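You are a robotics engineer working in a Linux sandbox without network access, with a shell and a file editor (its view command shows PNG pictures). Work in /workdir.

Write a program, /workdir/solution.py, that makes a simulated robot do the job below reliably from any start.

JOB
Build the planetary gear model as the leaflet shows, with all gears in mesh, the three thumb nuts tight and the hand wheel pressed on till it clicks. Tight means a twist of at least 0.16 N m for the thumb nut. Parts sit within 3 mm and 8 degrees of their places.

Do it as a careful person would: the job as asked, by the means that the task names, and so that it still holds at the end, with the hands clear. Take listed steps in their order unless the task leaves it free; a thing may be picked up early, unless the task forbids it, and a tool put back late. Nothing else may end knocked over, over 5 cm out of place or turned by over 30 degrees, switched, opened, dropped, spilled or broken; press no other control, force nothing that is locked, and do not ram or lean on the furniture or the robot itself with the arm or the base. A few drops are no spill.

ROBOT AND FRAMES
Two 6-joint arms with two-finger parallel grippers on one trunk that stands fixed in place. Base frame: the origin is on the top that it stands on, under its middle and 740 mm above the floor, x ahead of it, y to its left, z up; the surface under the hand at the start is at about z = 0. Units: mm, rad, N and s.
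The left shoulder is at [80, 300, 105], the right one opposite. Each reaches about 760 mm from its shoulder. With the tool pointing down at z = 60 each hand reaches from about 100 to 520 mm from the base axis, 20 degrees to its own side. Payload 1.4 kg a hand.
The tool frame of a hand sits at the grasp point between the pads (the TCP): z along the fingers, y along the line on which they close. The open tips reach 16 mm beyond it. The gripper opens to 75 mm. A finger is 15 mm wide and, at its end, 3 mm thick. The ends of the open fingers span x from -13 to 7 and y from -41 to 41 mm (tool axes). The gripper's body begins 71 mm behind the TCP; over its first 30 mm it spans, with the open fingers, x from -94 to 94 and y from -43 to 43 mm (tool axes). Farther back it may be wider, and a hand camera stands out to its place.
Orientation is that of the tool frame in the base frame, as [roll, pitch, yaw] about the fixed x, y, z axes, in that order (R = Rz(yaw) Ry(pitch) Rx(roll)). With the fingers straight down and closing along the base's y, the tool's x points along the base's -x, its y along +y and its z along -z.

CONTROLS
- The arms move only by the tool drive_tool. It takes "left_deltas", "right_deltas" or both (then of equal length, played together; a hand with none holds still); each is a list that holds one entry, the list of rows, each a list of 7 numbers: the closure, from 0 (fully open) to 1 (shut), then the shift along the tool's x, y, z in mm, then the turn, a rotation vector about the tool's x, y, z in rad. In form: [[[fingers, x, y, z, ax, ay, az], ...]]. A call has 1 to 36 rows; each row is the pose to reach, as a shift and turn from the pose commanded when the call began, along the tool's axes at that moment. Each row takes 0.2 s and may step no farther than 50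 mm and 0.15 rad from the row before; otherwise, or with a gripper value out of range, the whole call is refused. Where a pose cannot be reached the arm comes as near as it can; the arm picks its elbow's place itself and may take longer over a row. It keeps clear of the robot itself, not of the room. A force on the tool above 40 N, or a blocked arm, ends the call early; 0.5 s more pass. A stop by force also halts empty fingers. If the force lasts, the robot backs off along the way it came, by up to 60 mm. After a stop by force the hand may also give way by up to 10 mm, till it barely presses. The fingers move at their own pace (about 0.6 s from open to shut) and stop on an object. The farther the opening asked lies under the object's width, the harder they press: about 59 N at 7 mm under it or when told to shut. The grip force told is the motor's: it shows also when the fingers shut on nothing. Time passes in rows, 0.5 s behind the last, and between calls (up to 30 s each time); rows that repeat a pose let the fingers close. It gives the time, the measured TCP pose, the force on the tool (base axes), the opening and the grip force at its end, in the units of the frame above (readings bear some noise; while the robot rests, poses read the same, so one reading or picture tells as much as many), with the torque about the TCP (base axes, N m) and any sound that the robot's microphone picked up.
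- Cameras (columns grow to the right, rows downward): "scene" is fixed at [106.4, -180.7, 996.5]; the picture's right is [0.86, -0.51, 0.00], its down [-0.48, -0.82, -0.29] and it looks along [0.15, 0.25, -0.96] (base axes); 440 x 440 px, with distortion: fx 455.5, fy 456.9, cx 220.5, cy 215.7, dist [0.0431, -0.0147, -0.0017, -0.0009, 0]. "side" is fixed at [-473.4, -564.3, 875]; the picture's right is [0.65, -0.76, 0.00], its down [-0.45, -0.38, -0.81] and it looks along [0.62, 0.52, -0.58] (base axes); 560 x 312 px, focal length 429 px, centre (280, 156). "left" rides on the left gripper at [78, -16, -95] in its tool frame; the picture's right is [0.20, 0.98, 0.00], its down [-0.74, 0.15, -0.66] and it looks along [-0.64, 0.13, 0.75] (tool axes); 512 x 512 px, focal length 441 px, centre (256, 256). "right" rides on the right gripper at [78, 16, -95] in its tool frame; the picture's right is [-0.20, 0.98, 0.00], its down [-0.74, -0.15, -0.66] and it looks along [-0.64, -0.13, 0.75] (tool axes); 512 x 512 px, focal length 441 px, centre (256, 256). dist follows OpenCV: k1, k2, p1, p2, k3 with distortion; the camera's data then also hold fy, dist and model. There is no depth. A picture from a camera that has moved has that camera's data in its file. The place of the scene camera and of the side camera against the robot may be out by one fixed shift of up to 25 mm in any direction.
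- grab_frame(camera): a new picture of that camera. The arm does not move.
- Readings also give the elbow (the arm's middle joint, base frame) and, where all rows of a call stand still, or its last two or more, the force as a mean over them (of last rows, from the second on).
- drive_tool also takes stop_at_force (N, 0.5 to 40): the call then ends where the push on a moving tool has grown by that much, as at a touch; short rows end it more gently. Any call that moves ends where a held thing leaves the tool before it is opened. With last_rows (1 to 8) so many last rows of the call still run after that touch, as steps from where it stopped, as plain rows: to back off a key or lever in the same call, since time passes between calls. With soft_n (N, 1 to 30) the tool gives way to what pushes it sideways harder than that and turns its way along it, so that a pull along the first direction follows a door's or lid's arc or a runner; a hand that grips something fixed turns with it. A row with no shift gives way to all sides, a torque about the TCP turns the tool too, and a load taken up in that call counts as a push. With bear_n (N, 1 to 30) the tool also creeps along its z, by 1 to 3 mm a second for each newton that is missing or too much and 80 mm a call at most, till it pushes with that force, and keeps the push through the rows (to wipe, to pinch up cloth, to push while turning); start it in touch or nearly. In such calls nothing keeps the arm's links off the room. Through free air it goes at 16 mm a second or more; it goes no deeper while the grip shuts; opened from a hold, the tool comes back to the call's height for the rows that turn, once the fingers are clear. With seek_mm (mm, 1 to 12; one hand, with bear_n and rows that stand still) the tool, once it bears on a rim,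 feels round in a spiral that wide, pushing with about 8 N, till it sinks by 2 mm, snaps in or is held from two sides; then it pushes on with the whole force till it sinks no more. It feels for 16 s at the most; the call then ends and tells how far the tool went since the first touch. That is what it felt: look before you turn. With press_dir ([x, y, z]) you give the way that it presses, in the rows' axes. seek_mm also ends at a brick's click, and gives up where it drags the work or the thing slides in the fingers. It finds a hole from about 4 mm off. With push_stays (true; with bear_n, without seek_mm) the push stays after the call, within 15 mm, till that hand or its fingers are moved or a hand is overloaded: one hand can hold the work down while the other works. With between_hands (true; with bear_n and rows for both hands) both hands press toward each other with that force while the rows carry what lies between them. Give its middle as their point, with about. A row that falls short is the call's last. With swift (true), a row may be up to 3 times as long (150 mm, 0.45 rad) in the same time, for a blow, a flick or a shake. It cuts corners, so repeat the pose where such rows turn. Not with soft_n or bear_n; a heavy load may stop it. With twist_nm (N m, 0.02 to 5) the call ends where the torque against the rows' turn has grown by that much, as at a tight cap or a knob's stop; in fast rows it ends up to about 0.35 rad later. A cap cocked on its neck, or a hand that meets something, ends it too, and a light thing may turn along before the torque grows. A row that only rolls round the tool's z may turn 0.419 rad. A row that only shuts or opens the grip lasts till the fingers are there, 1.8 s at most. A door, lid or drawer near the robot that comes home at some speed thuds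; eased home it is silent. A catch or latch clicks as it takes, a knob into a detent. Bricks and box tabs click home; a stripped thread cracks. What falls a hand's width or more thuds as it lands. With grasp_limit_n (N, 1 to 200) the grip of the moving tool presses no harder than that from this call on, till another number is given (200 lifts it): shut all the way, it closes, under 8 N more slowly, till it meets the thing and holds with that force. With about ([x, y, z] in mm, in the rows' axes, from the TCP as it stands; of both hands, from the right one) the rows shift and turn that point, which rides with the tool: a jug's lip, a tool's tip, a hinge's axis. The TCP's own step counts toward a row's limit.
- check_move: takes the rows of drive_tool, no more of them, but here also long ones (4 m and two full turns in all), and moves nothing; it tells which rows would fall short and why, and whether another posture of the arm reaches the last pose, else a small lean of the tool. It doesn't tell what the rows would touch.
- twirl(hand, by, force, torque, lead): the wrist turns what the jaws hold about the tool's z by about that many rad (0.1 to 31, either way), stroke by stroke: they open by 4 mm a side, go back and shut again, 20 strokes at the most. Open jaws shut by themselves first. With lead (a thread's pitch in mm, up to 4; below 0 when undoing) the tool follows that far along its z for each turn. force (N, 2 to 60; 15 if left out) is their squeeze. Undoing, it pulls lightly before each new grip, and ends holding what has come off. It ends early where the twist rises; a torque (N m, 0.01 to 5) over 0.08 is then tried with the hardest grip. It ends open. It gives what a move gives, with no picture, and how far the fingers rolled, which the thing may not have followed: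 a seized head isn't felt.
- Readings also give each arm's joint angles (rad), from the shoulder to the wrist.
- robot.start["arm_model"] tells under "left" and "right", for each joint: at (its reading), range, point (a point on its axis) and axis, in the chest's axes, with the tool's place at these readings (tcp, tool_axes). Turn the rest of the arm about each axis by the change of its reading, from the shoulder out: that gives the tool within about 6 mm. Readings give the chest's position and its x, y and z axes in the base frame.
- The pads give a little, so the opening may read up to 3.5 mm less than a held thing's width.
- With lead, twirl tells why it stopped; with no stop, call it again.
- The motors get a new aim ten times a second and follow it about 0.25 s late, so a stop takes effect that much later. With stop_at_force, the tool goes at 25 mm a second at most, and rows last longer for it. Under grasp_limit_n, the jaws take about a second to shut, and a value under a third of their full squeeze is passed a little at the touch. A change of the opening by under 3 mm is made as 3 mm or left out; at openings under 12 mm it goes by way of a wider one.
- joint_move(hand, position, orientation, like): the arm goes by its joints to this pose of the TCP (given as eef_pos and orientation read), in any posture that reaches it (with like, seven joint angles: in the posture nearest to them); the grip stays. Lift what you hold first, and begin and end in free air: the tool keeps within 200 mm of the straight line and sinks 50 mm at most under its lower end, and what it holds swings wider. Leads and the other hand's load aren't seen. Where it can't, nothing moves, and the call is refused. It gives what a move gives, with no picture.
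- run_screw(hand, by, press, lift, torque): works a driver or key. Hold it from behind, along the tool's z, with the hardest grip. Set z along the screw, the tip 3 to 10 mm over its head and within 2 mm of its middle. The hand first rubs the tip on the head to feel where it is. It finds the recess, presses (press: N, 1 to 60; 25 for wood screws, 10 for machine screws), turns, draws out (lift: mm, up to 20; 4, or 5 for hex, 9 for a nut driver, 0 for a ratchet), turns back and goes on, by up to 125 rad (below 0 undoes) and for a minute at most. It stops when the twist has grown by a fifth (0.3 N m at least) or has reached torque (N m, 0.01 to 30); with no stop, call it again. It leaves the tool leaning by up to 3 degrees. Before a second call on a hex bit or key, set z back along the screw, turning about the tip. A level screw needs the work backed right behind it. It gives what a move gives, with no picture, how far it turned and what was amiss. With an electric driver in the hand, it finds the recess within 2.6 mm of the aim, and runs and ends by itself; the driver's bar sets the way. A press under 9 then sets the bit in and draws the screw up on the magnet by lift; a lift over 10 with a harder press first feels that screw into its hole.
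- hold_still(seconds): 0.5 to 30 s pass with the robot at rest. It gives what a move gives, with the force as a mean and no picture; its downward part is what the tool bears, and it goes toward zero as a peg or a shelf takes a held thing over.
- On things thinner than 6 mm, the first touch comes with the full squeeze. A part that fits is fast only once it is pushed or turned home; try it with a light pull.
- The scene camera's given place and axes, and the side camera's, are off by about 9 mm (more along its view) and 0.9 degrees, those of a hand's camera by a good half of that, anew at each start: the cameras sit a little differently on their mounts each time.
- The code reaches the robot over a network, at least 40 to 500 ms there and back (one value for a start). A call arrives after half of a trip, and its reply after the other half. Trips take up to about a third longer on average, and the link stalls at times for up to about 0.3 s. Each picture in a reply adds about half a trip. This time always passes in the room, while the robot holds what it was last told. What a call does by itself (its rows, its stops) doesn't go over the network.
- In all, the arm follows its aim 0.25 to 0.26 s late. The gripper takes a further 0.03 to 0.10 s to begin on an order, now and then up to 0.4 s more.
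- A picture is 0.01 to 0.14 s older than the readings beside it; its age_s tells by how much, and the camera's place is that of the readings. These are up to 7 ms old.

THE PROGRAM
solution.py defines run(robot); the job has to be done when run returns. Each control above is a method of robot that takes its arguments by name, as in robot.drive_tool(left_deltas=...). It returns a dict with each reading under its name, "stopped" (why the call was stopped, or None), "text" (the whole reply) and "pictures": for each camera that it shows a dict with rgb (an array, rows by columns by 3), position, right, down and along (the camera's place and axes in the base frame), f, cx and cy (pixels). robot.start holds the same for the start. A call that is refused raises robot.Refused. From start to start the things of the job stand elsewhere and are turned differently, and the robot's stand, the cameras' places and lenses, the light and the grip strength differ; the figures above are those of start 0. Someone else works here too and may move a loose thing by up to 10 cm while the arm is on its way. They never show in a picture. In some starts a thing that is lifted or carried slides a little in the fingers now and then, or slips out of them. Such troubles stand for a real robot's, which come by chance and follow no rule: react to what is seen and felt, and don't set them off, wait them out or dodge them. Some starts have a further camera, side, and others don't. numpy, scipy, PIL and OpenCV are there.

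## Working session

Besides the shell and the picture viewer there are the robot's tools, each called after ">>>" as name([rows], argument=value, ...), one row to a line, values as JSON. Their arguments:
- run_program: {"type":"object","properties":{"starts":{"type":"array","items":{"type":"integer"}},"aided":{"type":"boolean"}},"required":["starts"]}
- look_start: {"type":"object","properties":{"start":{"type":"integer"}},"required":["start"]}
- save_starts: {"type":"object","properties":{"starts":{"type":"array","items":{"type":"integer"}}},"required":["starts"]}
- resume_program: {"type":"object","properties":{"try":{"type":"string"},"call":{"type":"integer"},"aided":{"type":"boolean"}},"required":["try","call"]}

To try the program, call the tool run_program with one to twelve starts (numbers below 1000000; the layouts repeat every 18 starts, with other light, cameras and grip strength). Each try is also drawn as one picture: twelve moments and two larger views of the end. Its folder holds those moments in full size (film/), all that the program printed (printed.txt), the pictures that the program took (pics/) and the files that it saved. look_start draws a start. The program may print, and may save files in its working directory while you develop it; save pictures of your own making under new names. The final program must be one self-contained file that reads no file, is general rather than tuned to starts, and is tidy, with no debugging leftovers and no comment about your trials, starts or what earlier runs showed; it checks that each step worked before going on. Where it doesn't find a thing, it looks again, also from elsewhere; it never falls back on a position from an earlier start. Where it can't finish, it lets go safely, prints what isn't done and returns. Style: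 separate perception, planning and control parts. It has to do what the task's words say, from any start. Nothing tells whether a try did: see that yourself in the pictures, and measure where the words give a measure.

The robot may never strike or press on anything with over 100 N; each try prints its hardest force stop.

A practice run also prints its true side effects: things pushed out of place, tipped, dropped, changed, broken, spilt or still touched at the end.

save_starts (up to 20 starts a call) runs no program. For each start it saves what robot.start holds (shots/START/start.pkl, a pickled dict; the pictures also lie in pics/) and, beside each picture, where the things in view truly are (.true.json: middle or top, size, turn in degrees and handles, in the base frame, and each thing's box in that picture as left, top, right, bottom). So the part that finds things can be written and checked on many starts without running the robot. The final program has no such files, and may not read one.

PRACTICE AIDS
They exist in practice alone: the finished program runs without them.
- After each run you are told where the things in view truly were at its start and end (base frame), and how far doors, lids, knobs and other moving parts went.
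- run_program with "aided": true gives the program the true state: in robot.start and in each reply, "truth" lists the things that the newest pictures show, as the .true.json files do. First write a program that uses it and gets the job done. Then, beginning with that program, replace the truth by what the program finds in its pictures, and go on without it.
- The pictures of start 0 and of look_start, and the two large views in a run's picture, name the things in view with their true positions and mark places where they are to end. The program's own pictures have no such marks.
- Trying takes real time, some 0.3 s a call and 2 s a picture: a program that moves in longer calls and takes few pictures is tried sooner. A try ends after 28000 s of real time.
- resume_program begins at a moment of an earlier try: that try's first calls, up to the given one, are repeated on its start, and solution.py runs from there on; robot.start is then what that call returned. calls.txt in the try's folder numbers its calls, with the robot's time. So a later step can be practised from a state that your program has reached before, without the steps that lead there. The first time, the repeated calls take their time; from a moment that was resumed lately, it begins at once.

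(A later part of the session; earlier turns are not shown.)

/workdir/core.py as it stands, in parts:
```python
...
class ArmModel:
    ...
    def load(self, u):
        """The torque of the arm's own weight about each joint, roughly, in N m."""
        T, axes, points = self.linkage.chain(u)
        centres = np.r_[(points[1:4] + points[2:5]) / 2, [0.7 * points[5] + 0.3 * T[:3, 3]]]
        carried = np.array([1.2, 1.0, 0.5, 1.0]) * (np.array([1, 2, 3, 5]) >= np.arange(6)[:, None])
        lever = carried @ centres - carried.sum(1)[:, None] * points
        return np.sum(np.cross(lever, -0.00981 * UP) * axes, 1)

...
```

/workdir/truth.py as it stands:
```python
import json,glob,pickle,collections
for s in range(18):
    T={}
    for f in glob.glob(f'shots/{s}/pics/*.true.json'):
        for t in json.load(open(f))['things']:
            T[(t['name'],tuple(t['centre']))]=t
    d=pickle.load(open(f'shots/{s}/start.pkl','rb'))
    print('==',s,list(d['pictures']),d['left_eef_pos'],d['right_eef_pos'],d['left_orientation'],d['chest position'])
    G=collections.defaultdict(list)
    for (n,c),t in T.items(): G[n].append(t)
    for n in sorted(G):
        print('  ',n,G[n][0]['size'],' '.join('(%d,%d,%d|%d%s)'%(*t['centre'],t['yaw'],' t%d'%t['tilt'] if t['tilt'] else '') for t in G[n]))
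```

```bash
cd /workdir; cat src/40_map.py src/45_scene.py
```

```text
# ======================================================================
# Perception: one estimate of the arms' true kinematics and of where things lie
# ======================================================================

class ArmModel:
    """An arm's linkage with the errors that its readings do not show."""

    SPREAD = dict(offset=[0.05] * 6, gain=[0.01] * 6, sag=[1e-6, 0.005, 0.005, 0.015, 0.02, 1e-6], play=[0.002] * 6,
                  stretch=[1.5] * 3, foot=[15, 15, 15, 0.007, 0.007], mount=[0.4, 0.3, 0.4, 0.002, 0.002, 0.002])
    SIGMA = np.concatenate(list(SPREAD.values()))
    MIDDLE = np.array([0.0, -1.0, 1.3, -0.3, 0.0, 0.0])
    PLAY = 0.0015

    def __init__(self, linkage, side, mount):
        self.linkage, self.side, self.seen_mount = linkage, side, mount
        self.balance = np.ones(3)       # gains that make grey things grey in its camera
        self.set(np.zeros(len(self.SIGMA)))

    def set(self, x):
        self.x = x
        parts = np.split(x * self.SIGMA, np.cumsum([len(v) for v in self.SPREAD.values()])[:-1])
        self.offset, self.gain, self.sag, self.play, self.stretch, foot, mount = parts
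        self.stand = shift(*self.linkage.foot) @ from_twist(np.r_[foot, 0]) @ shift(*-self.linkage.foot)
        self.mount = self.seen_mount @ from_twist(mount)

    def load(self, u):
        """The torque of the arm's own weight about each joint, roughly, in N m."""
        T, axes, points = self.linkage.chain(u)
        centres = np.r_[(points[1:4] + points[2:5]) / 2, [0.7 * points[5] + 0.3 * T[:3, 3]]]
        carried = np.array([1.2, 1.0, 0.5, 1.0]) * (np.array([1, 2, 3, 5]) >= np.arange(6)[:, None])
        lever = carried @ centres - carried.sum(1)[:, None] * points
        return np.sum(np.cross(lever, -0.00981 * UP) * axes, 1)

    def joint_error(self, u, slack, load):
        return self.offset + self.gain * (u - self.MIDDLE) + self.sag * load + self.play * slack

    def tool(self, u, slack):
        """The tool's true pose at these joint readings; `slack` (-1 to 1) tells which way each joint last moved."""
        return self.stand @ self.linkage.chain(u + self.joint_error(u, slack, self.load(u)), self.stretch)[0]

    def readings(self, T, slack=0.0):
        """The joint readings at which the tool is truly at T, or None."""
        true = u = self.linkage.angles(inverse(self.stand) @ T, self.stretch)
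        if true is None:
            return None
        for _ in range(2):
            u = true - self.joint_error(u, slack, self.load(u))
        return u

    def camera(self, u, slack, load):
        """The camera's pose, and how the errors move it (as twists in the world's frame)."""
        T, axes, points = self.linkage.chain(u + self.joint_error(u, slack, load), self.stretch)
        C = self.stand @ T @ self.mount
        joints = np.c_[np.cross(points, axes), axes].T
        links = np.diff(points[1:5], axis=0)
        arm = np.c_[joints, joints * (u - self.MIDDLE), joints * load, joints * slack,
                    np.c_[links / norm(links, axis=1)[:, None], np.zeros((3, 3))].T]
        J = np.c_[adjoint(self.stand) @ arm, adjoint(shift(*self.linkage.foot))[:, :5], adjoint(C)]
        return C, J * self.SIGMA


@dataclass(eq=False)
class Thing:
    shape: Shape
    pose: np.ndarray
    level: float = None     # the height of what it lies flat on, if that is known
    scores: dict = field(default_factory=dict)

    @property
    def position(self):
        return self.pose[:3, 3]


@dataclass(eq=False)
class View:
    """One picture: the arm's state, what was fitted in it, and the error that is the picture's own."""
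    arm: ArmModel
    u: np.ndarray
    slack: np.ndarray
    picture: Picture
    fits: dict = field(default_factory=dict)
    jitter: np.ndarray = field(default_factory=lambda: np.zeros(6))
    number: int = field(default_factory=itertools.count().__next__)

    @property
    def tool(self):
        return self.arm.tool(self.u, self.slack) @ from_twist(self.jitter)

    @property
    def camera(self):
        return self.tool @ self.arm.mount


class Map:
    """Least-squares estimate over all views. Older views are folded into a Gaussian prior."""

    JITTER = information(0.35, 0.35, 0.35, 0.0018, 0.0018, 0.0018)
    FLOOR = np.diag([0.05, 0.05, 0.05, 0.002, 0.002, 0.002]) ** 2

    def __init__(self, arms):
        self.arms, self.things, self.views = list(arms), [], []
        size = len(self.arms) * len(ArmModel.SIGMA)
        self.H, self.b, self.covariance = np.eye(size), np.zeros(size), np.eye(size)
        self.anchors = {}

    def columns(self, item):
        n = len(ArmModel.SIGMA)
        if isinstance(item, ArmModel):
            return n * self.arms.index(item) + np.arange(n)
        return n * len(self.arms) + 6 * self.things.index(item) + np.arange(6)

    def add(self, shape, T, spread=(30, 30, 30, 0.5, 0.5, 0.5)):
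        thing = Thing(shape, T, shape.levels[0] if isinstance(shape, Base) else None)
        self.things.append(thing)
        self.anchors[thing] = T
        self.H, self.b, self.covariance = np.pad(self.H, (0, 6)), np.pad(self.b, (0, 6)), np.pad(self.covariance, (0, 6))
        self.H[-6:, -6:], self.covariance[-6:, -6:] = information(*spread), np.diag(np.square(spread))
        return thing

    def remove(self, thing):
        """Drops a thing, but keeps what it has told about the arms."""
        if any(thing in view.fits for view in self.views):
            self.fold()
        out = self.columns(thing)
        self.add_rest(thing, self.H, self.b, self.state()[out])
        keep = np.setdiff1d(np.arange(len(self.b)), out)
        gain = self.H[np.ix_(keep, out)] @ np.linalg.inv(self.H[np.ix_(out, out)])
        self.H, self.b = self.H[np.ix_(keep, keep)] - gain @ self.H[np.ix_(out, keep)], self.b[keep] - gain @ self.b[out]
        self.covariance = self.covariance[np.ix_(keep, keep)]
        self.things.remove(thing)
        del self.anchors[thing]

    def state(self):
        return np.concatenate([arm.x for arm in self.arms] + [to_twist(inverse(self.anchors[t]) @ t.pose) for t in self.things])

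    def add_rest(self, thing, H, b, at=np.zeros(6)):
        """Adds the belief that a thing lies flat on its level; `at` is the state in which it has its present pose."""
        if thing.level is not None:
            R = thing.pose[:3, :3]
            J = np.zeros((3, 6))
            J[0, :3], J[1:, 3:] = R[2] / 0.25, -(R @ skew(UP))[:2] / 0.002
            miss = np.r_[(thing.level - thing.position[2]) / 0.25, -R[:2, 2] / 0.002]
            c = self.columns(thing)
            H[np.ix_(c, c)] += J.T @ J
            b[c] += J.T @ (miss + J @ at)

    def choose_levels(self, H, b):
        """Decides from the pictures alone which parts lie flat, and on what."""
        covariance = np.linalg.inv(H)
        step = covariance @ b
        for thing in (t for t in self.things if not isinstance(t.shape, Base)):
            c = self.columns(thing)
            T = thing.pose @ from_twist(step[c])
            doubt = np.sqrt(np.diag(covariance)[c])
            level = min(thing.shape.levels, key=lambda z: abs(z - T[2, 3]))
            flat = doubt[2] < 1.3 and abs(level - T[2, 3]) < 2 and tilt_of(T) < 0.035 + 2 * min(norm(doubt[3:5]), 0.025)
            thing.level = level if flat else None

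    def equations(self, view):
        """The normal equations of a view: over its jitter, then its arm and its things."""
        C, arm = view.arm.camera(view.u, view.slack, view.arm.load(view.u))
        moves = np.c_[adjoint(C @ inverse(view.arm.mount)), arm]
        C = view.camera
        n = moves.shape[1]
        H, b = np.zeros((n + 6 * len(view.fits),) * 2), np.zeros(n + 6 * len(view.fits))
        for k, (thing, fit) in enumerate(view.fits.items()):
            soften = np.linalg.inv(np.eye(6) + fit.H @ self.FLOOR)
            Hk, bk = soften @ fit.H, soften @ fit.b
            error = to_twist(inverse(fit.pose) @ inverse(C) @ thing.pose)
            weight = 1 / np.sqrt(1 + error @ Hk @ error / 30)
            J = np.c_[-adjoint(inverse(thing.pose)) @ moves, np.eye(6)]
            c = np.r_[:n, n + 6 * k:n + 6 * k + 6]
            H[np.ix_(c, c)] += weight * J.T @ Hk @ J
            b[c] += weight * J.T @ (bk - Hk @ error)
        weight = 1 / (1 + view.jitter @ self.JITTER @ view.jitter / 50)
        H[:6, :6] += weight * self.JITTER
        b[:6] -= weight * self.JITTER @ view.jitter
        own = np.linalg.solve(H[:6, :6], np.c_[H[:6, 6:], b[:6]])
        columns = np.concatenate([self.columns(item) for item in [view.arm, *view.fits]])
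        return columns, H[6:, 6:] - H[6:, :6] @ own[:, :-1], b[6:] - H[6:, :6] @ own[:, -1], own

    def solve(self, rounds=2):
        for _ in range(rounds):
            H, b = self.H.copy(), self.b - self.H @ self.state()
            parts = [self.equations(view) for view in self.views]
            for c, Hv, bv, _ in parts:
                H[np.ix_(c, c)] += Hv
                b[c] += bv
            for thing in (t for t in self.things if isinstance(t.shape, Base)):
                self.add_rest(thing, H, b)
            self.choose_levels(H, b)
            for thing in (t for t in self.things if not isinstance(t.shape, Base)):
                self.add_rest(thing, H, b)
            step = np.linalg.solve(H, b)
            for arm in self.arms:
                arm.set(arm.x + step[self.columns(arm)])
            for thing in self.things:
                thing.pose = thing.pose @ from_twist(step[self.columns(thing)])
            for view, (c, _, _, own) in zip(self.views, parts):
                view.jitter = view.jitter + own[:, -1] - own[:, :-1] @ step[c]
        self.covariance = np.linalg.inv(H)

    def fold(self):
        """Moves all open views into the prior."""
        self.b = self.b - self.H @ self.state()
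        self.anchors = {thing: thing.pose for thing in self.things}
        for c, Hv, bv, _ in map(self.equations, self.views):
            self.H[np.ix_(c, c)] += Hv
            self.b[c] += bv
        self.b += self.H @ self.state()
        self.views = []

    def doubt(self, view, thing):
        """Covariance of a thing's pose against a view's camera, in the thing's frame."""
        C, arm = view.arm.camera(view.u, view.slack, view.arm.load(view.u))
        back = adjoint(inverse(thing.pose))
        J, K = np.c_[-back @ arm, np.eye(6)], back @ adjoint(C @ inverse(view.arm.mount))
        c = np.r_[self.columns(view.arm), self.columns(thing)]
        return J @ self.covariance[np.ix_(c, c)] @ J.T + K @ np.linalg.inv(self.JITTER) @ K.T


def trust(thing):
    """The evidence that a part is where the map has it."""
    return sum(max(score - 0.5, -0.12) for score in thing.scores.values())


class Floor:
    """What the table top looks like from above: bare, covered by a wooden board, or neither."""
    ORIGIN, GRAIN, SIZE = np.array([-60.0, -700.0]), 3.0, (240, 480)

    def __init__(self):
        self.votes = np.zeros((3, *self.SIZE), np.float32)
        self.points = np.dstack([*np.indices(self.SIZE) * self.GRAIN + self.ORIGIN[:, None, None], np.full(self.SIZE, 4.0)])

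    def add(self, view):
        points = apply(inverse(view.camera), self.points)
        uv = view.picture.project(points)
        weight = view.picture.shows(uv) * (points[..., 2] > 20) * ramp(norm(points, axis=2), 450, 200) ** 2
        r, g, b = np.moveaxis(sample(view.picture.image, uv), 2, 0) + 1
        wood = (b / r < 0.7) & (g / r < 0.9) & (g / r > 0.55) & (r > 35)
        bare = (np.abs(b / r - 1) < 0.22) & (np.abs(g / r - 1) < 0.14) & (r > 45)
        self.votes += weight * np.array([bare, wood, ~(wood | bare)])

    def at(self, grid, points):
        cells = np.clip(np.round((np.asarray(points)[..., :2] - self.ORIGIN) / self.GRAIN).astype(int), 0, np.array(self.SIZE) - 1)
        return grid[cells[..., 0], cells[..., 1]]

    def heights(self):
        wood = np.uint8(self.votes[1] > self.votes[0])
        wood = cv2.morphologyEx(cv2.morphologyEx(wood, cv2.MORPH_OPEN, np.ones((3, 3))), cv2.MORPH_CLOSE, np.ones((13, 13)))
        return 6.0 * cv2.morphologyEx(wood, cv2.MORPH_OPEN, np.ones((17, 17)))

    def room(self):
        """The distance from each cell to the nearest one that is not bare table."""
        bare = np.uint8(self.votes[0] > self.votes[1] + self.votes[2])
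        return self.GRAIN * cv2.distanceTransform(cv2.morphologyEx(bare, cv2.MORPH_CLOSE, np.ones((2, 2))), cv2.DIST_L2, 3)


class Scene:
    """Keeps track of the base and of the loose parts through the views of both hands."""

    def __init__(self, arms):
        self.map, self.floor = Map(arms), Floor()
        self.model, self.base = Base(), None
        self.greys = {}         # for each calibrated arm, the colours in which its camera saw the slate

    @property
    def parts(self):
        return [thing for thing in self.map.things if thing is not self.base]

    def bodies(self, but=None):
        """Everything known to stand about, as (shape, pose)."""
        return [(t.shape, t.pose) for t in self.map.things if t is not but and (t is self.base or trust(t) > 0)]

    def in_front(self, view, but=None, extra=()):
        """The bodies near a view's line of sight, in the camera's frame."""
        back = inverse(view.camera)
        bodies = [(shape, back @ T) for shape, T in [*self.bodies(but), *extra]]
        return [(shape, T) for shape, T in bodies if T[2, 3] > 0 and (np.abs(T[:2, 3]) < 0.6 * T[2, 3] + 1.5 * shape.radius).all()]

    def track(self, view, thing, extra=(), least=0.6):
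        """Fits a known thing where it should be in a view. None if it is not in sight."""
        T = inverse(view.camera) @ thing.pose
        if norm(T[:3, 3]) > (600 if thing is self.base else 430) or steepness(T) < 0.3:
            return None
        others = self.in_front(view, thing, extra)
        if view.picture.visible(thing.shape, T, others)[1] < least:
            return None
        slack = (0.5, 0.5, 0.5, 0, 0, 0) if thing is self.base else (1.5, 1.5, 1.5, 0.01, 0.01, 0.01)
        return fit_shape(view.picture, thing.shape, T, 4 * self.map.doubt(view, thing) + np.diag(slack) ** 2, others)

    def observe(self, view, extra=(), parts=None):
        """Refines the map with what a view shows of the base and of these parts (of all, if none are named)."""
        if view not in self.map.views:
            self.map.views.append(view)
        if view.arm not in self.greys and not self.calibrate(view):
            return
        for group in ([self.base], self.parts if parts is None else parts):
            for thing in (t for t in group if t not in view.fits):
                fit = self.track(view, thing, extra, 0.35 if thing is self.base else 0.6)
                if fit:
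                    thing.scores[view.number] = fit.score
                    if fit.score > (0.42 if thing is self.base else 0.48):
                        view.fits[thing] = fit
            self.map.solve(1)
        if self.base in view.fits and not self.model.mounted:
            self.balance(view)

    def calibrate(self, view):
        """Ties an arm to the map by a first sight of the base."""
        fit = find_base(view.picture, view.camera, self.model, loose=True)
        if fit:
            self.base = self.base or self.map.add(self.model, view.camera @ fit.pose)
            view.fits[self.base], self.greys[view.arm] = fit, []
            self.map.solve(4)
        return fit is not None

    def balance(self, view):
        uv = view.picture.project(apply(view.fits[self.base].pose, arc(58, 0, 10)[:, :3]))
        uv = uv[view.picture.shows(uv)]
        if len(uv) > 15:
            grey = np.median(sample(view.picture.rgb, uv[None])[0], 0) + 1.0
            self.greys[view.arm].append(grey / grey.mean())
            view.arm.balance = 1 / np.median(self.greys[view.arm], 0)

    def explore(self, view, shapes):
        """Adds the parts of these shapes that a view shows and the map lacks."""
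        def wanted(shape, T):
            known = any(t.shape is shape and norm(t.position[:2] - T[:2, 3]) < 1.5 * shape.radius for t in self.parts)
            return not known and -10 < T[2, 3] < 32 and tilt_of(T) < 0.8 and -50 < T[0, 3] < 600

        for shape, fit in detect(view.picture, view.camera, shapes, wanted, self.in_front(view)):
            thing = self.map.add(shape, view.camera @ fit.pose, (10, 10, 10, 0.2, 0.2, 0.2))
            thing.scores[view.number], view.fits[thing] = fit.score, fit
        self.map.solve(2)

    def discard(self, thing):
        for view in self.map.views:
            view.fits.pop(thing, None)
        self.map.remove(thing)

    def weed(self):
        """Checks all parts against all open views, and drops those that these do not bear out."""
        for _ in range(2):
            for view in self.map.views:
                self.observe(view)
                view.picture.maps.clear()
            kept = []
            for thing in sorted(self.parts, key=trust, reverse=True):
                clash = any(max(t.shape.radius, thing.shape.radius) < 25 and norm(t.position - thing.position)
                            < 0.8 * (t.shape.radius + thing.shape.radius) for t in kept)
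                if trust(thing) > 0 and not clash:
                    kept.append(thing)
                else:
                    self.discard(thing)

    def renew_base(self, T=None, spread=1.0):
        """Allows for the base having been pushed."""
        old = self.base
        self.base = self.map.add(self.model, old.pose if T is None else T, (spread, spread, 5, 0.05, 0.05, spread / 100))
        self.map.remove(old)
        self.map.solve(1)

    def fit_held(self, view, load):
        """Measures how a part lies in the fingers; it may have slid since it was taken."""
        back, others = inverse(view.arm.mount), self.in_front(view)
        others = [(shape, T) for shape, T in others if shape is self.model]
        to_part = adjoint(pose(load.expected[:3, :3].T))
        firm, slid = (to_part @ np.diag(s) ** 2 @ to_part.T for s in ((0.8, 0.5, 0.7, 0.008, 0.02, 0.05), (4, 1, 4, 0.03, 0.15, 0.15)))
        fit = fit_shape(view.picture, load.shape, back @ load.expected, firm, others)
        other = fit_shape(view.picture, load.shape, back @ load.pose, slid, others)
        if other.score > fit.score + 0.05:
            fit, load.expected = other, view.arm.mount @ other.pose
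        if fit.score > 0.4:
            load.pose = view.arm.mount @ fit.pose
        return fit

    def fit_mounted(self, view, shape, seat, extra=(), turn=0.02, lift=1.0):
        """Fits a part near a seat on the base. Gives its pose in the base's frame, and the fit."""
        rest = Base()
        rest.mounted = [(s, T) for s, T in self.model.mounted if s is not shape or norm(T[:3, 3] - seat[:3, 3]) > 1]
        base = inverse(view.camera) @ self.base.pose
        others = [(rest, base)] + [(s, inverse(view.camera) @ T) for s, T in extra]
        fit = fit_shape(view.picture, shape, base @ seat, np.diag([0.6, 0.6, lift, 0.02 * lift, 0.02 * lift, turn]) ** 2, others)
        return inverse(base) @ fit.pose, fit


@dataclass
class Load:
    """A part in a hand: its pose in the tool's frame as measured, and as the grasp lets one expect."""
    shape: Shape
    pose: np.ndarray
    expected: np.ndarray
    width: float
```

```bash
cd /workdir; cat src/50_plan.py src/60_hand.py; cat solution.py; cat dv.py; cat t9.py
```

```text
# ======================================================================
# Planning: the leaflet's steps, and how to take and carry each part
# ======================================================================

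@dataclass(eq=False)
class Step:
    shape: Shape
    at: np.ndarray          # the part's seat, in the base's frame
    entry: float            # the height of its underside when it first meets its pin
    name: str


def leaflet():
    centre = np.zeros(3)
    posts = [(p, f" on post {k + 1}") for k, p in enumerate(Base.posts)]
    steps = [Step(SPACER, centre, Base.pin_top, "spacer on the centre pin")]
    for shape, places, z, entry in (
            (SPACER, posts, 0, 51), (BEARING, posts, 8, 51), (SUN, [(centre, "")], 8, 28), (PLANET, posts, 8, 20),
            (RING, [(centre, "")], 0, 20), (SLEEVE, posts, 15, 51), (BRIDGE, [(centre, "")], 33, 51),
            (NUT, posts, 39, 51), (WHEEL, [(centre, "")], 44, 54)):
        steps += [Step(shape, p + z * UP, entry, shape.name + where) for p, where in places]
    return steps


# For each part: the width between the pads, and how high above its underside the fingertips end.
GRIPS = {SPACER: (18.0, 1.5), BEARING: (22.0, 0.0), SUN: (15.8, 22.0), PLANET: (40.0, 2.0), RING: (14.5, 7.0),
         SLEEVE: (13.0, 8.0), BRIDGE: (67.0, -1.5), NUT: (24.0, 5.5), WHEEL: (44.0, 12.5)}
CLEAR = 100.0               # a height above everything on the table
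MAST = (0.0, 0.0, -1.0, 48.0, 0.0, 2000.0)
HAND_BODY = np.array([(x, y, -71) for x in (-94, 0, 94) for y in (-43, 43)] + [(95, 0, -95), (-85, 0, -160)])


def grasps(shape, lean, raised=0.0):
    """Poses of the tool, in the part's frame, in which it can hold the part."""
    width, tips = GRIPS[shape]
    height = (tips + raised + 4 + 5 * abs(np.sin(lean))) * UP
    if shape is RING:
        places = [(58.75 * ray(a), a + s * PI / 2) for a in np.arange(0.5, 36, 2) * PI / 18 for s in (1, -1)]
    elif shape is BRIDGE:
        places = [((47 - width / 2) * ray(a), a + s * PI / 2) for a in np.arange(3) * shape.period for s in (1, -1)]
    else:
        places = [(np.zeros(3), a) for a in (np.arange(0.5, 12) * PI / 6 if shape is PLANET else np.arange(24) * PI / 12)]
    back = 2.0 if shape is PLANET else 0.5
    return [pose(tool_axes(heading, lean), p + height) @ shift(back, 0, 4 - TIP) for p, heading in places]


def finger_points(opening):
    """Points on the outside of the lower fingers."""
    rows = []
    for up, back, thick in ((0, -7, 3), (8, -13, 4.3), (16, -19, 5.6), (28, -30, 7.6), (40, -41, 12.5), (53, -53, 18)):
        rows += [(7, 0, TIP - up), (7, thick, TIP - up), (back / 2, 0.7 * thick, TIP - up), (back, 0, TIP - up), (back, 3, TIP - up)]
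    return np.vstack([on_finger(rows, side, opening) for side in (1, -1)])


def opening_for(shape, spare):
    return min(Hand.WIDEST, GRIPS[shape][0] + spare)


@dataclass
class Plan:
    hand: "Hand"
    grasp: np.ndarray       # the tool in the part's frame
    goal: np.ndarray        # the part in the world, where it is to go
    cost: float
    relay: bool = False


class Planner:
    def __init__(self, scene, hands):
        self.scene, self.hands = scene, hands
        self.refresh()

    def refresh(self, but=None):
        """Takes note of where things stand now."""
        scene = self.scene
        self.heights = scene.floor.heights()
        self.tubes = [MAST]
        for shape, T in scene.bodies(but):
            lean = np.sin(tilt_of(T))
            for x, y, inner, outer, z0, z1 in shape.tubes():
                outer += (z1 - z0) * lean / 2 + (2.5 if shape in (PLANET, SUN) else 0)
                middle = apply(T, (x, y, (z0 + z1) / 2))
                self.tubes.append((*middle[:2], inner, outer, 0, middle[2] + (z1 - z0) / 2 + outer * lean + 17 * (shape is WHEEL)))
        places = np.array([t.position for t in scene.map.things if t is scene.base or trust(t) > 0.1])
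        self.area = np.minimum(places.min(0)[:2] - 30, (0, -330)), np.maximum(places.max(0)[:2] + 30, (400, 330))

    def floor(self, points):
        on_base = (np.abs(apply(inverse(self.scene.base.pose), points)[:, :2]) < Base.radius + 1).all(1)
        return np.where(on_base, Base.levels[0], self.scene.floor.at(self.heights, points))

    def clearance(self, tool, opening):
        """How near the hand comes to other things when it goes straight down to this pose."""
        points = apply(tool, np.r_[finger_points(opening), HAND_BODY])
        x, y, inner, outer, _, top = np.array(self.tubes).T[:, :, None]
        r = np.hypot(points[:, 0] - x, points[:, 1] - y)
        return np.maximum(np.maximum(r - outer, inner - r), points[:, 2] - top).min()

    def headroom(self, tool, opening, level):
        """How far the fingertips stay above the table, the boards and the slate."""
        points = apply(tool, finger_points(opening + 3)[[0, 1, 3, 4, 30, 31, 33, 34]])
        floor = self.floor(points)
        return (points[:, 2] - (np.maximum(floor, 6) if level in (None, 6) else floor)).min()

    def strain(self, hand, tool, lifts):
        """A cost of having the tool at this pose and at these heights above it; infinite if it cannot."""
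        if tool[1, 3] * hand.inward > 135:
            return np.inf
        margin = np.inf
        for lift in lifts:
            u = hand.arm.readings(shift(z=lift) @ tool)
            margin = min(margin, hand.linkage.margin(u))
            if margin < 0.03:
                return np.inf
        body = apply(tool, HAND_BODY)[:, :2]
        beyond = max((body - self.area[1]).max(), (self.area[0] - body).max(), 0)
        cramped = max(0.0, 150 - norm(tool[:2, 3] - hand.linkage.foot[:2]))
        return 0.08 / margin + 0.15 * u[5] ** 2 + (beyond / 45) ** 2 + (cramped / 30) ** 2

    def crowding(self, tool, opening):
        gap = self.clearance(tool, opening)
        return np.inf if gap < 0.5 else 4 / gap

    def picks(self, hand, thing, lean, avoid):
        """The grasps that a hand can take on a part, with their costs."""
        shape, found = thing.shape, []
        for k, grasp in enumerate(grasps(shape, lean)):
            tool, opening = thing.pose @ grasp, opening_for(shape, 10)
            raised = max(0.0, 1.2 - self.headroom(tool, opening, thing.level))
            if raised > 6 or any(side == hand.side and norm(to_twist(inverse(T) @ tool)[3:]) < 0.4 for side, T in avoid):
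                continue
            grasp = shift(z=raised) @ grasp
            tool = thing.pose @ grasp
            cost = self.strain(hand, tool, (0, 45)) + 0.5 * raised + 3 * abs(lean) + 2 * tilt_of(tool @ pose(POINTING_DOWN)) ** 2
            if cost < np.inf:
                found.append((cost + self.crowding(tool, opening), grasp))
        return sorted((item for item in found if item[0] < np.inf), key=lambda item: item[0])

    def put(self, hand, shape, grasp, seat, lift):
        """The best turn of a part on a seat for this grasp: its cost and the part's pose."""
        best = np.inf, seat
        for turn in np.arange(0, 2 * PI - 0.01, max(shape.period, PI / 18) if shape.period else PI / 12):
            goal = seat @ pose(rz(turn))
            tool = goal @ grasp
            if abs(wrap(bearing_of(-tool[:3, 0]) - bearing_of(tool[:3, 3] - hand.linkage.foot))) < 2.2:
                cost = self.strain(hand, tool, (0, lift))
                if cost < best[0]:
                    best = min(best, (cost + self.crowding(tool, opening_for(shape, 7)), goal), key=lambda item: item[0])
        return best

    def transfer(self, hand, thing, seat, lift, leans, avoid=()):
        """The best way for one hand to bring a part to a seat, or None."""
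        plans = []
        for lean in leans:
            for cost, grasp in self.picks(hand, thing, lean, avoid)[:4 if thing.shape in (RING, BRIDGE) else 1]:
                if not plans or cost < min(plan.cost for plan in plans):
                    more, goal = self.put(hand, thing.shape, grasp, seat, lift)
                    plans += [Plan(hand, grasp, goal, cost + more)] * int(more < np.inf)
        return min(plans, key=lambda plan: plan.cost, default=None)

    def spare_place(self, shape):
        """A bare place on the table between the arms."""
        floor = self.scene.floor
        points = floor.points[::2, ::2].reshape(-1, 3)
        points = points[(np.abs(points[:, 1]) < 110) & (points[:, 0] > 100) & (points[:, 0] < 330)]
        room = floor.at(floor.room(), points)
        for x, y, _, outer, *_ in self.tubes:
            room = np.minimum(room, np.hypot(points[:, 0] - x, points[:, 1] - y) - outer)
        room = np.minimum(room, np.abs(apply(inverse(self.scene.base.pose), points)[:, :2]).max(1) - Base.radius)
        merit = np.minimum(room - shape.radius, 40) - 0.1 * np.abs(points[:, 1]) - 0.1 * np.abs(points[:, 0] - 200)
        return shift(*points[merit.argmax(), :2])

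    def plan(self, step, seat, thing, avoid=()):
        """How to bring a part to its seat: at once, or else first to a place that both hands reach."""
        self.refresh(but=thing)
        leans = (0.0, 0.2, 0.4, -0.2, -0.4)
        upright = step.shape in (NUT, WHEEL)
        lift = max(step.entry, Base.post_top) + 12 - step.at[2]
        plans = [self.transfer(hand, thing, seat, lift, leans[:1] if upright else leans[:3], avoid) for hand in self.hands]
        best = min(filter(None, plans), key=lambda plan: plan.cost, default=None)
        spare = self.spare_place(step.shape)
        if (best is None or best.cost > 6) and norm(spare[:2, 3] - thing.position[:2]) > 70:
            for plan in filter(None, (self.transfer(hand, thing, spare, 30, leans, avoid) for hand in self.hands)):
                plan.cost, plan.relay = plan.cost + 4, True
                best = plan if best is None or plan.cost < best.cost else best
        return best


# ======================================================================
# Control: moving one hand
# ======================================================================

class Trouble(Exception):
    """A step went wrong; the text says how."""


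class Hand:
    WIDEST = 75.0

    def __init__(self, robot, side):
        self.robot, self.side = robot, side
        start = robot.start
        self.linkage = Linkage(start["arm_model"][side], np.array(start["chest position"]))
        self.inward = -1 if side == "left" else 1
        self.u, self.slack, self.jitter = None, np.zeros(6), np.zeros(6)
        self.note(start)
        self.closure = float(np.clip(1 - self.opening / self.WIDEST, 0, 1))
        self.arm = ArmModel(self.linkage, side, measure_mount([Picture(start["pictures"][side])], side, self.opening))

    def note(self, reply, passed=()):
        """Takes in the readings of a reply; `passed` are the joint angles on the way there."""
        key = self.side + "_"
        self.reading = pose(Rotation.from_euler("xyz", reply[key + "orientation"]).as_matrix(), reply[key + "eef_pos"])
        self.opening, self.force = reply[key + "grip_width"], np.array(reply[key + "contact_force"])
        self.torque = np.array(reply[key + "wrist_torque"])
        self.reply, self.stopped = reply, reply.get("stopped")
        self.fell_short = any("out of reach" in name for name in reply)
        for u in [*passed, self.linkage.angles(self.reading)]:
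            if u is not None:
                if self.u is not None:
                    self.slack = np.clip(self.slack + (u - self.u) / ArmModel.PLAY, -1, 1)
                self.u = u
        return reply

    @property
    def tool(self):
        return self.arm.tool(self.u, self.slack) @ from_twist(self.jitter)

    def drive(self, rows, **options):
        """Plays rows of twists from the commanded pose."""
        rows = [[self.closure, *map(float, row)] for row in rows]
        return self.robot.drive_tool(**{self.side + "_deltas": [rows]}, **options)

    def follow(self, path, **options):
        """Goes through poses, given as they would be read."""
        while path:
            rows = [to_twist(inverse(self.reading) @ T) for T in path[:36]]
            count = max(1, next((k for k, row in enumerate(rows) if norm(row[3:]) > 1.6), len(rows)))
            reply = self.drive(rows[:count], **options)
            self.note(reply, [] if reply.get("stopped") else [self.linkage.angles(T) for T in path[:count - 1]])
            if self.stopped or self.fell_short:
                return False
            path = path[count:]
        return True

    def aim(self, T):
        """The joint readings that put the tool at T."""
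        T = T @ inverse(from_twist(self.jitter))
        u = self.arm.readings(T, self.slack)
        if u is not None:
            u = self.arm.readings(T, np.clip(self.slack + (u - self.u) / ArmModel.PLAY, -1, 1))
        if self.linkage.margin(u) < -0.01:
            raise Trouble(f"the {self.side} hand cannot reach a pose")
        return u

    def straight(self, start, goal, step):
        move = to_twist(inverse(start) @ goal)
        n = int(max(norm(move[:3]) / step, norm(move[3:]) / 0.12)) + 1
        return [start @ from_twist(move * k / n) for k in range(1, n + 1)]

    def move(self, *goals, step=30.0, **options):
        """Goes in straight lines through true poses."""
        path = [self.reading]
        for T in goals:
            path += self.straight(path[-1], self.linkage.chain(self.aim(T))[0], step)
        return self.follow(path[1:], **options)

    def swing(self, start, goal):
        """A way between two joint readings along which the tool's height changes evenly."""
        ends = [self.linkage.chain(u)[0] for u in (start, goal)]
        for n in itertools.count(1):
            path = [self.linkage.chain(start + (goal - start) * s)[0] for s in np.linspace(0, 1, n + 1)]
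            for T, z in zip(path, np.linspace(ends[0][2, 3], ends[1][2, 3], n + 1)):
                T[2, 3] = z
            steps = np.array([to_twist(inverse(a) @ b) for a, b in zip(path, path[1:])])
            if norm(steps[:, :3], axis=1).max() < 45 and norm(steps[:, 3:], axis=1).max() < 0.125:
                return path[1:]

    def view(self):
        picture = Picture(self.robot.grab_frame(camera=self.side)["pictures"][self.side])
        picture.mask_gripper(self.arm.mount, self.opening)
        u = self.linkage.angles(picture.reported @ inverse(nominal_mount(self.side)))
        self.u = self.u if u is None else u
        return View(self.arm, self.u, self.slack, picture)

import sys; sys.path.insert(0,'/workdir')
from core import *
import pickle
def run(robot):
    log=[]; H={s:Hand(robot,s) for s in('left','right')}
    truth={}
    def snap(h,tag):
        r=robot.grab_frame(camera=h.side); log.append(dict(side=h.side,pic=r['pictures'][h.side],slack=h.slack,tag=tag,truth=r.get('truth'),w=h.opening))
    def go(h,T):
        u=h.linkage.angles(T)
        if h.linkage.margin(u)<0.02: print('skip',h.side,T[:3,3].round()); return False
        ok=h.follow(h.swing(h.u,u))
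        if not ok: print('fail',h.side,T[:3,3].round(),h.stopped,h.reply['text'][:200])
        return True
    def polar(h,r,a,z=140,turn=0,lean=0):
        a=np.radians(a)*h.inward
        return pose(tool_axes(a+np.radians(turn)*h.inward,lean),np.r_[(h.linkage.foot+r*ray(a))[:2],z])
    B=np.array([t for t in robot.start['truth'] if 'base' in t['name']][0]['centre'])*[1,1,0]+[0,0,25]
    for h in H.values(): go(h,polar(h,200,0))
    for h in H.values():
        for r,a in ((200,25),(200,55)):
            if go(h,polar(h,r,a)): snap(h,'find')
        b=bearing_of(B-h.linkage.foot)
        for turn,lean,roll,d in ((0,0,0,90),(1.0,0,0,90),(-1.0,0,0,90),(-.5,.3,.3,130),(.5,.3,-.3,130),(0,.35,0,170)):
            R=tool_axes(b+turn,lean,roll)
            for back in range(0,200,10):
                p=B-R@[-45,0,d]-back*ray(b+turn*.5); p[2]=max(p[2],125)
                if h.linkage.margin(h.linkage.angles(pose(R,p)))>.06: break
            if go(h,pose(R,p)): snap(h,'cal')
        for r,a,turn in ((340,50,0),(340,25,0),(340,0,0),(320,-22,10),(220,-35,0),(220,0,0),(220,85,0),(120,105,0),(120,55,0),(120,5,0),(120,-45,0)):
            T=polar(h,r,a,turn=turn)
            if -520<T[1,3]-B[1]<400 and go(h,T): snap(h,'survey')
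        go(h,polar(h,200,0))
    pickle.dump((robot.start,log),open('survey.pkl','wb'))
import sys,os,glob,pickle,time
sys.path.insert(0,'/workdir')
from core import *
from mont import mont
np.set_printoptions(precision=2,suppress=True,linewidth=200)
def load(f): return pickle.load(open(f,'rb'))
def canvas(pic,s=1,g=.7): return cv2.resize((255*(pic.rgb[:,:,::-1]/255.)**g).astype(np.uint8),None,fx=s,fy=s,interpolation=cv2.INTER_CUBIC)
def dots(im,pic,T,E,s=1,col=(0,255,0),r=10):
    for p in pic.project(apply(T,E[:,:3])): cv2.circle(im,tuple((((p+.5)*s-.5)*16).astype(int)),r,col,-1,cv2.LINE_AA,4)
    return im
def zoom(pic,shape,T,size=256,others=(),draw=True,m=1.25):
    c=pic.project(apply(T,[0,0,shape.height/2])); r=np.hypot(shape.radius,shape.height/2)*m*pic.f/T[2,3]; s=size/2/r
    A=np.array([[s,0,size/2-s*c[0]],[0,s,size/2-s*c[1]]]); im=cv2.warpAffine(canvas(pic),A,(size,size),flags=cv2.INTER_CUBIC)
    if draw:
        E=pic.visible(shape,T,others)[0]
        for p in pic.project(apply(T,E[:,:3])): cv2.circle(im,tuple(((A@np.r_[p,1])*16).astype(int)),14,(0,255,0),-1,cv2.LINE_AA,4)
    return np.ascontiguousarray(im[::-1,::-1])
def save(ims,cols,labels=None,name='a'): cv2.imwrite(f'/workdir/view/{name}.png',mont(ims,cols,labels))
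KIND={'gear spacer':SPACER,'planet bearing':BEARING,'pillar sleeve':SLEEVE,'planet gear':PLANET,'sun gear':SUN,'ring gear':RING,'gear bridge':BRIDGE}
def track(m,v,thing,others=(),least=.5):
    T=inverse(v.camera)@thing.pose
    if v.picture.visible(thing.shape,T,others)[1]<least or T[2,3]>420: return None
    cov=m.doubt(v,thing)*4
    if not thing.shape.period: cov[5,:]=cov[:,5]=0; cov[5,5]=1e-8
    f=v.picture.fit(thing.shape,v.picture.search(thing.shape,T,cov,others),np.linalg.inv(cov),(3,2,2),others,T)
    return f
def calibrate(f):
    st,log=load(f); arms={}; views=[]
    for side in('left','right'):
        L=[d for d in log if d['side']==side]; P=[Picture(d['pic']) for d in L]
        a=arms[side]=ArmModel(Linkage(st['arm_model'][side],np.array(st['chest position'])),side,measure_mount(P,side,75))
        for d,p in zip(L,P):
            p.mask_gripper(a.mount,75); views.append(View(a,a.linkage.angles(p.reported@inverse(nominal_mount(side))),d['slack'],p))
    m=Map(arms.values()); base=None; n={'left':0,'right':0}
    for v in views:
        if n[v.arm.side]==0: fit=find_base(v.picture,v.camera)
        else: fit=track(m,v,base)
        v.picture.maps={}
        if fit is None or fit.score<.45: continue
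        if base is None: base=m.add(BASE,v.camera@fit.pose)
        n[v.arm.side]+=1; v.fits[base]=fit; m.views.append(v); m.solve(3)
    m.views=views
    truth={}
    for T in [st['truth']]+[d['truth'] for d in log]:
        for t in T or []: truth[t['name'],tuple(t['centre'])]=t
    return st,m,base,list(truth.values())
from dv import *
def process(f):
    st,log=load(f); arms={}; views=[]
    for side in('left','right'):
        L=[d for d in log if d['side']==side]; P=[Picture(d['pic']) for d in L]
        a=arms[side]=ArmModel(Linkage(st['arm_model'][side],np.array(st['chest position'])),side,measure_mount(P,side,75))
        for d,p in zip(L,P):
            p.mask_gripper(a.mount,75); views.append(View(a,a.linkage.angles(p.reported@inverse(nominal_mount(side))),d['slack'],p))
    S=Scene(arms.values()); t0=time.time()
    for v in views: S.observe(v); v.picture.maps.clear()
    t1=time.time()
    for v in views:
        if v.arm in S.calibrated: S.observe(v); S.explore(v,LOOKS); v.picture.maps.clear()
    n=len(S.parts); t2=time.time(); S.weed()
    truth={}
    for T in [st['truth']]+[d['truth'] for d in log]:
        for t in T or []: truth[t['name'],tuple(t['centre'])]=t
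    tb=[t for t in truth.values() if 'base' in t['name']][0]; W=S.base.pose@inverse(pose(rz(np.radians(tb['yaw']+90)),[*tb['centre'][:2],25]))
    out='%s t %.0f %.0f %.0f cand %d\n'%(f[5:16],t1-t0,t2-t1,time.time()-t2,n)
    N={SPACER:4,BEARING:3,SLEEVE:3,NUT:3,PLANET:3}
    for s in LOOKS:
        L=sorted([t for t in S.parts if t.shape is s],key=trust,reverse=True)
        if len(L)!=N.get(s,1) or min(map(trust,L))<.25 or max(tilt_of(t.pose) for t in L)>.05 or (s in(NUT,WHEEL) and '-v' in sys.argv):
            out+='   %s %d/%d '%(s.name,len(L),N.get(s,1))+' '.join('(%.0f,%.0f,%.1f t%.0f|%.2f/%d)'%(*(inverse(W)@t.pose)[:3,3],np.degrees(tilt_of(t.pose)),trust(t),len(t.scores)) for t in L)+'\n'
    o=[(v.picture.frame,v.picture.clear,v.camera,v.arm.side,[(t.shape.name,t.pose,f) for t,f in v.fits.items()]) for v in views]
    pickle.dump((o,[(t.shape.name,t.pose) for t in S.map.things],W,list(truth.values())),open(f.replace('survey','fitted'),'wb'))
    return out
if __name__=='__main__':
    from multiprocessing import Pool
    cv2.setNumThreads(1)
    for o in Pool(2).imap(process,sorted(glob.glob(sys.argv[1]+'/survey.pkl'))): print(o,end='')
```

```bash
cd /workdir; python3 truth.py | head -60; ls runs
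```

```text
== 0 ['scene', 'right', 'left', 'side'] [399.6, 297.1, 121.0] [398.6, -298.2, 131.4] [-3.137, 0.007, -3.138] [0.2, -0.0, 105.0]
   gear bridge [84.0, 73.0, 6.0] (425,307,23|-90)
   gear spacer [18.0, 18.0, 8.0] (280,-5,10|-90) (280,-65,10|-90) (280,-125,10|-90) (280,-185,10|-90)
   pillar sleeve [13.0, 13.0, 18.0] (396,-5,15|-90) (396,-65,15|-90) (396,-125,15|-90)
   planet bearing [22.0, 22.0, 7.0] (338,-5,18|-90) (338,-65,18|-90) (338,-125,18|-90)
   planet gear [41.0, 41.0, 12.0] (292,421,12|-90) (292,349,12|-90)
   ring gear [132.0, 132.0, 20.0] (420,443,16|-90)
   slate gear base [150.0, 150.0, 76.0] (330,148,38|-83)
   sun gear [41.0, 41.0, 46.0] (220,368,26|-123 t9)
== 1 ['scene', 'right', 'left', 'side'] [398.8, 297.1, 131.4] [399.1, -297.7, 130.8] [-3.137, 0.005, -3.14] [0.0, 0.0, 104.9]
   gear spacer [18.0, 18.0, 8.0] (280,-105,10|-90) (280,-165,10|-90) (280,-225,10|-90) (203,-327,4|108)
   pillar sleeve [13.0, 13.0, 18.0] (396,-105,15|-90) (396,-165,15|-90) (396,-225,15|-90)
   planet bearing [22.0, 22.0, 7.0] (338,-105,18|-90) (338,-165,18|-90) (338,-225,18|-90)
   planet gear [41.0, 41.0, 12.0] (292,393,12|-90) (292,321,12|-90) (341,237,12|166)
   ring gear [132.0, 132.0, 20.0] (420,343,16|-90)
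   slate gear base [150.0, 150.0, 76.0] (321,35,38|-86)
   sun gear [41.0, 41.0, 46.0] (137,191,23|41)
== 2 ['scene', 'right', 'left', 'side'] [399.2, 296.9, 128.0] [400.2, -297.9, 130.8] [-3.136, 0.005, -3.138] [0.0, -0.0, 105.0]
   gear spacer [18.0, 18.0, 8.0] (280,-105,10|-90) (280,-165,10|-90) (280,-225,10|-90) (194,-216,4|109)
   pillar sleeve [13.0, 13.0, 18.0] (347,-371,9|65) (396,-165,15|-90) (396,-225,15|-90)
   planet bearing [22.0, 22.0, 7.0] (338,-105,18|-90) (338,-165,18|-90) (338,-225,18|-90)
   planet gear [41.0, 41.0, 12.0] (292,393,12|-90) (292,321,12|-90) (361,232,12|88)
   ring gear [132.0, 132.0, 20.0] (423,374,16|125)
   slate gear base [150.0, 150.0, 76.0] (333,55,38|-89)
   sun gear [41.0, 41.0, 46.0] (163,220,23|-45)
== 3 ['scene', 'right', 'left', 'side'] [399.6, 297.2, 120.8] [399.1, -297.1, 131.0] [-3.136, 0.009, -3.136] [-0.0, 0.1, 105.0]
   gear bridge [84.0, 73.0, 6.0] (425,207,23|-90)
   gear spacer [18.0, 18.0, 8.0] (280,-105,10|-90) (280,-165,10|-90) (280,-225,10|-90) (255,-327,10|-40)
   pillar sleeve [13.0, 13.0, 18.0] (396,-105,15|-90) (396,-165,15|-90) (396,-225,15|-90)
   planet bearing [22.0, 22.0, 7.0] (338,-105,18|-90) (338,-165,18|-90) (338,-225,18|-90)
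   planet gear [41.0, 41.0, 12.0] (292,321,12|-90) (369,234,12|-106)
   ring gear [132.0, 132.0, 20.0] (420,343,16|-90)
   slate gear base [150.0, 150.0, 76.0] (315,44,38|-80)
   sun gear [41.0, 41.0, 46.0] (197,223,23|90)
== 4 ['scene', 'right', 'left', 'side'] [399.1, 297.5, 132.0] [399.2, -297.3, 130.9] [-3.135, 0.007, -3.138] [0.1, 0.1, 104.9]
   gear spacer [18.0, 18.0, 8.0] (369,-339,4|-24) (280,-165,10|-90) (280,-225,10|-90) (283,-341,4|-131)
   pillar sleeve [13.0, 13.0, 18.0] (396,-105,15|-90) (396,-165,15|-90) (396,-225,15|-90)
   planet bearing [22.0, 22.0, 7.0] (338,-105,18|-90) (338,-165,18|-90) (338,-225,18|-90)
   planet gear [41.0, 41.0, 12.0] (292,393,12|-90) (292,321,12|-90) (292,249,12|-90)
   ring gear [132.0, 132.0, 20.0] (420,343,16|-90)
   slate gear base [150.0, 150.0, 76.0] (314,42,38|-85)
   sun gear [41.0, 41.0, 46.0] (156,243,23|20)
== 5 ['scene', 'right', 'left', 'side'] [397.3, 296.9, 132.7] [400.0, -297.5, 130.9] [-3.136, -0.004, -3.138] [0.1, -0.1, 105.1]
   gear spacer [18.0, 18.0, 8.0] (280,-105,10|-90) (280,-165,10|-90) (280,-225,10|-90) (280,-285,10|-90)
   pillar sleeve [13.0, 13.0, 18.0] (396,-105,15|-90) (396,-165,15|-90) (396,-225,15|-90)
   planet bearing [22.0, 22.0, 7.0] (338,-105,18|-90) (338,-165,18|-90) (338,-225,18|-90)
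   planet gear [41.0, 41.0, 12.0] (292,393,12|-90) (292,321,12|-90) (292,249,12|-90)
   ring gear [132.0, 132.0, 20.0] (420,343,16|-90)
   slate gear base [150.0, 150.0, 76.0] (324,37,38|-90)
   sun gear [41.0, 41.0, 46.0] (151,302,23|6)
== 6 ['scene', 'right', 'left', 'side'] [397.9, 297.2, 134.5] [398.4, -297.1, 130.9] [-3.135, 0.004, -3.139] [0.1, 0.0, 104.8]
   gear spacer [18.0, 18.0, 8.0] (280,-105,10|-90) (280,-165,10|-90) (280,-225,10|-90) (205,-337,4|-47)
   pillar sleeve [13.0, 13.0, 18.0] (396,-105,15|-90) (396,-165,15|-90) (396,-225,15|-90)
   planet bearing [22.0, 22.0, 7.0] (338,-105,18|-90) (338,-165,18|-90) (338,-225,18|-90)
   planet gear [41.0, 41.0, 12.0] (292,393,12|-90) (292,321,12|-90) (292,249,12|-90)
   ring gear [132.0, 132.0, 20.0] (420,343,16|-90)
   slate gear base [150.0, 150.0, 76.0] (320,42,38|-91)
   sun gear [41.0, 41.0, 46.0] (197,293,23|-19)
== 7 ['scene', 'right', 'left', 'side'] [398.9, 297.2, 131.6] [399.5, -297.9, 130.7] [-3.136, 0.005, -3.138] [-0.1, -0.0, 104.8]
   gear spacer [18.0, 18.0, 8.0] (286,-227,10|63) (230,-65,10|-90) (230,-125,10|-90) (242,-227,10|-168)
002_start5
003_start5
004_start13
004_start2
004_start3
004_start5
004_start7
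004_start8
005_start13
006_start18
006_start30
007_start19
007_start20
007_start21
007_start22
007_start23
007_start24
007_start25
007_start26Exception ignored on flushing sys.stdout:
BrokenPipeError: [Errno 32] Broken pipe
```

View /workdir/start0/pics/000_scene.png

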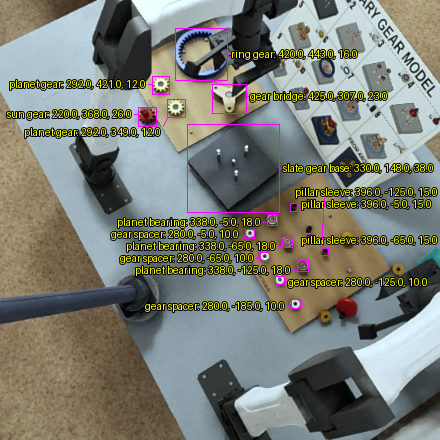

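```bash
cd /workdir; df -h . | tail -1; head -5 runs/007_start19/calls.txt | cut -c1-250; tail -2 runs/007_start19/calls.txt | cut -c1-250; ls runs/007_start19 runs/007_start19/pics | head -20; cat mont.py; python3 - <<'E'
import pickle
st,log=pickle.load(open('runs/007_start19/survey.pkl','rb'))
print([k for k in st]); print({k:(v if k!='rgb' else 0) for k,v in log[0]['pic'].items()})
E
```

```text
/dev/vda        252G  2.9G   79G   4% /
1 1.6 s drive_tool
2 3.2 s drive_tool
3 4.9 s drive_tool
4 5.2 s grab_frame
5 7.2 s drive_tool
81 104.6 s grab_frame
82 107.0 s drive_tool
runs/007_start19:
calls.txt
film
film.png
fitted.pkl
pics
printed.txt
solution.py
survey.pkl

runs/007_start19/pics:
000_left.json
000_left.png
000_right.json
000_right.png
000_scene.json
000_scene.png
000_side.json
000_side.png
004_left.json
import sys, cv2, numpy as np
def mont(ims, cols, labels=None):
    h=max(i.shape[0] for i in ims); w=max(i.shape[1] for i in ims)
    rows=(len(ims)+cols-1)//cols
    M=np.zeros((rows*h,cols*w,3),np.uint8)
    for k,i in enumerate(ims):
        r,c=divmod(k,cols)
        M[r*h:r*h+i.shape[0],c*w:c*w+i.shape[1]]=i
        if labels: cv2.putText(M,str(labels[k]),(c*w+4,r*h+16),cv2.FONT_HERSHEY_SIMPLEX,0.5,(0,255,255),1,cv2.LINE_AA)
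    return M
if __name__=='__main__':
    out=sys.argv[1]; cols=int(sys.argv[2]); s=float(sys.argv[3])
    ims=[cv2.resize(cv2.imread(f),None,fx=s,fy=s,interpolation=cv2.INTER_CUBIC if s>1 else cv2.INTER_AREA) for f in sys.argv[4:]]
    cv2.imwrite(out,mont(ims,cols,[f[-28:] for f in sys.argv[4:]]))
['stopped', 'text', 'time', 'left_eef_pos', 'left_orientation', 'left_contact_force', 'left_wrist_torque', 'left_grip_width', 'left_gripper_force', 'left_joint angles', 'left_elbow', 'right_eef_pos', 'right_orientation', 'right_contact_force', 'right_wrist_torque', 'right_grip_width', 'right_gripper_force', 'right_joint angles', 'right_elbow', 'chest position', 'chest axes', 'truth', 'pictures', 'arm_model']
{'position': array([161.8, 233.8, 234. ]), 'right': array([2.318e-01, 9.727e-01, 1.000e-04]), 'down': array([ 0.7347, -0.1751,  0.6554]), 'along': array([ 0.6376, -0.1518, -0.7553]), 'f': 441.0, 'cx': 256.0, 'cy': 256.0, 'age_s': 0.052, 'rgb': 0}
```

```bash
cd /workdir; python3 truth.py | grep -E "^==|base|sun|ring gear| t[0-9]" | cut -c1-150 | sed -e 's/\[[^]]*\]//g' | tr -s ' ' | tr '\n' ' ' | sed 's/== /\n/g'
```

```text
0   ring gear (420,443,16|-90)  slate gear base (330,148,38|-83)  sun gear (220,368,26|-123 t9) 
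1   ring gear (420,343,16|-90)  slate gear base (321,35,38|-86)  sun gear (137,191,23|41) 
2   ring gear (423,374,16|125)  slate gear base (333,55,38|-89)  sun gear (163,220,23|-45) 
3   ring gear (420,343,16|-90)  slate gear base (315,44,38|-80)  sun gear (197,223,23|90) 
4   ring gear (420,343,16|-90)  slate gear base (314,42,38|-85)  sun gear (156,243,23|20) 
5   ring gear (420,343,16|-90)  slate gear base (324,37,38|-90)  sun gear (151,302,23|6) 
6   ring gear (420,343,16|-90)  slate gear base (320,42,38|-91)  sun gear (197,293,23|-19) 
7   ring gear (372,443,16|-89)  slate gear base (261,139,38|-89)  sun gear (245,276,29|-89) 
8   ring gear (420,243,16|-90)  slate gear base (333,-54,38|-81)  sun gear (129,120,23|-84) 
9   ring gear (424,442,16|-90)  slate gear base (330,145,38|-89)  sun gear (184,424,23|-34) 
10   ring gear (420,443,16|-90)  slate gear base (313,142,38|-83)  sun gear (224,407,26|-46 t11) 
11   ring gear (434,344,16|-90)  slate gear base (314,50,38|-92)  sun gear (196,288,23|-54) 
12   gear spacer (428,-185,8|100 t30) (230,-15,10|-90) (230,-75,10|-90) (48,-154,4|31)  planet gear (262,572,12|4 t17) (242,471,12|-90) (242,399,12|-90)  ring gear (427,499,16|-86)  slate gear base (286,198,38|-97)  sun gear (159,388,23|-138) 
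13   ring gear (497,365,16|-141)  slate gear base (317,53,38|-91)  sun gear (292,177,29|-90) 
14   planet gear (296,324,11|-118 t15) (292,221,12|-90) (347,130,12|-153)  ring gear (420,243,16|-90)  slate gear base (312,-53,38|-91)  sun gear (127,160,23|-74) 
15   ring gear (370,493,16|-90)  slate gear base (267,207,38|-91)  sun gear (59,427,23|105) 
16   ring gear (476,241,16|-88)  slate gear base (320,-55,38|-90)  sun gear (103,167,23|19) 
17   ring gear (420,243,16|-90)  slate gear base (320,-53,38|-96)  sun gear (63,91,23|7) 
```

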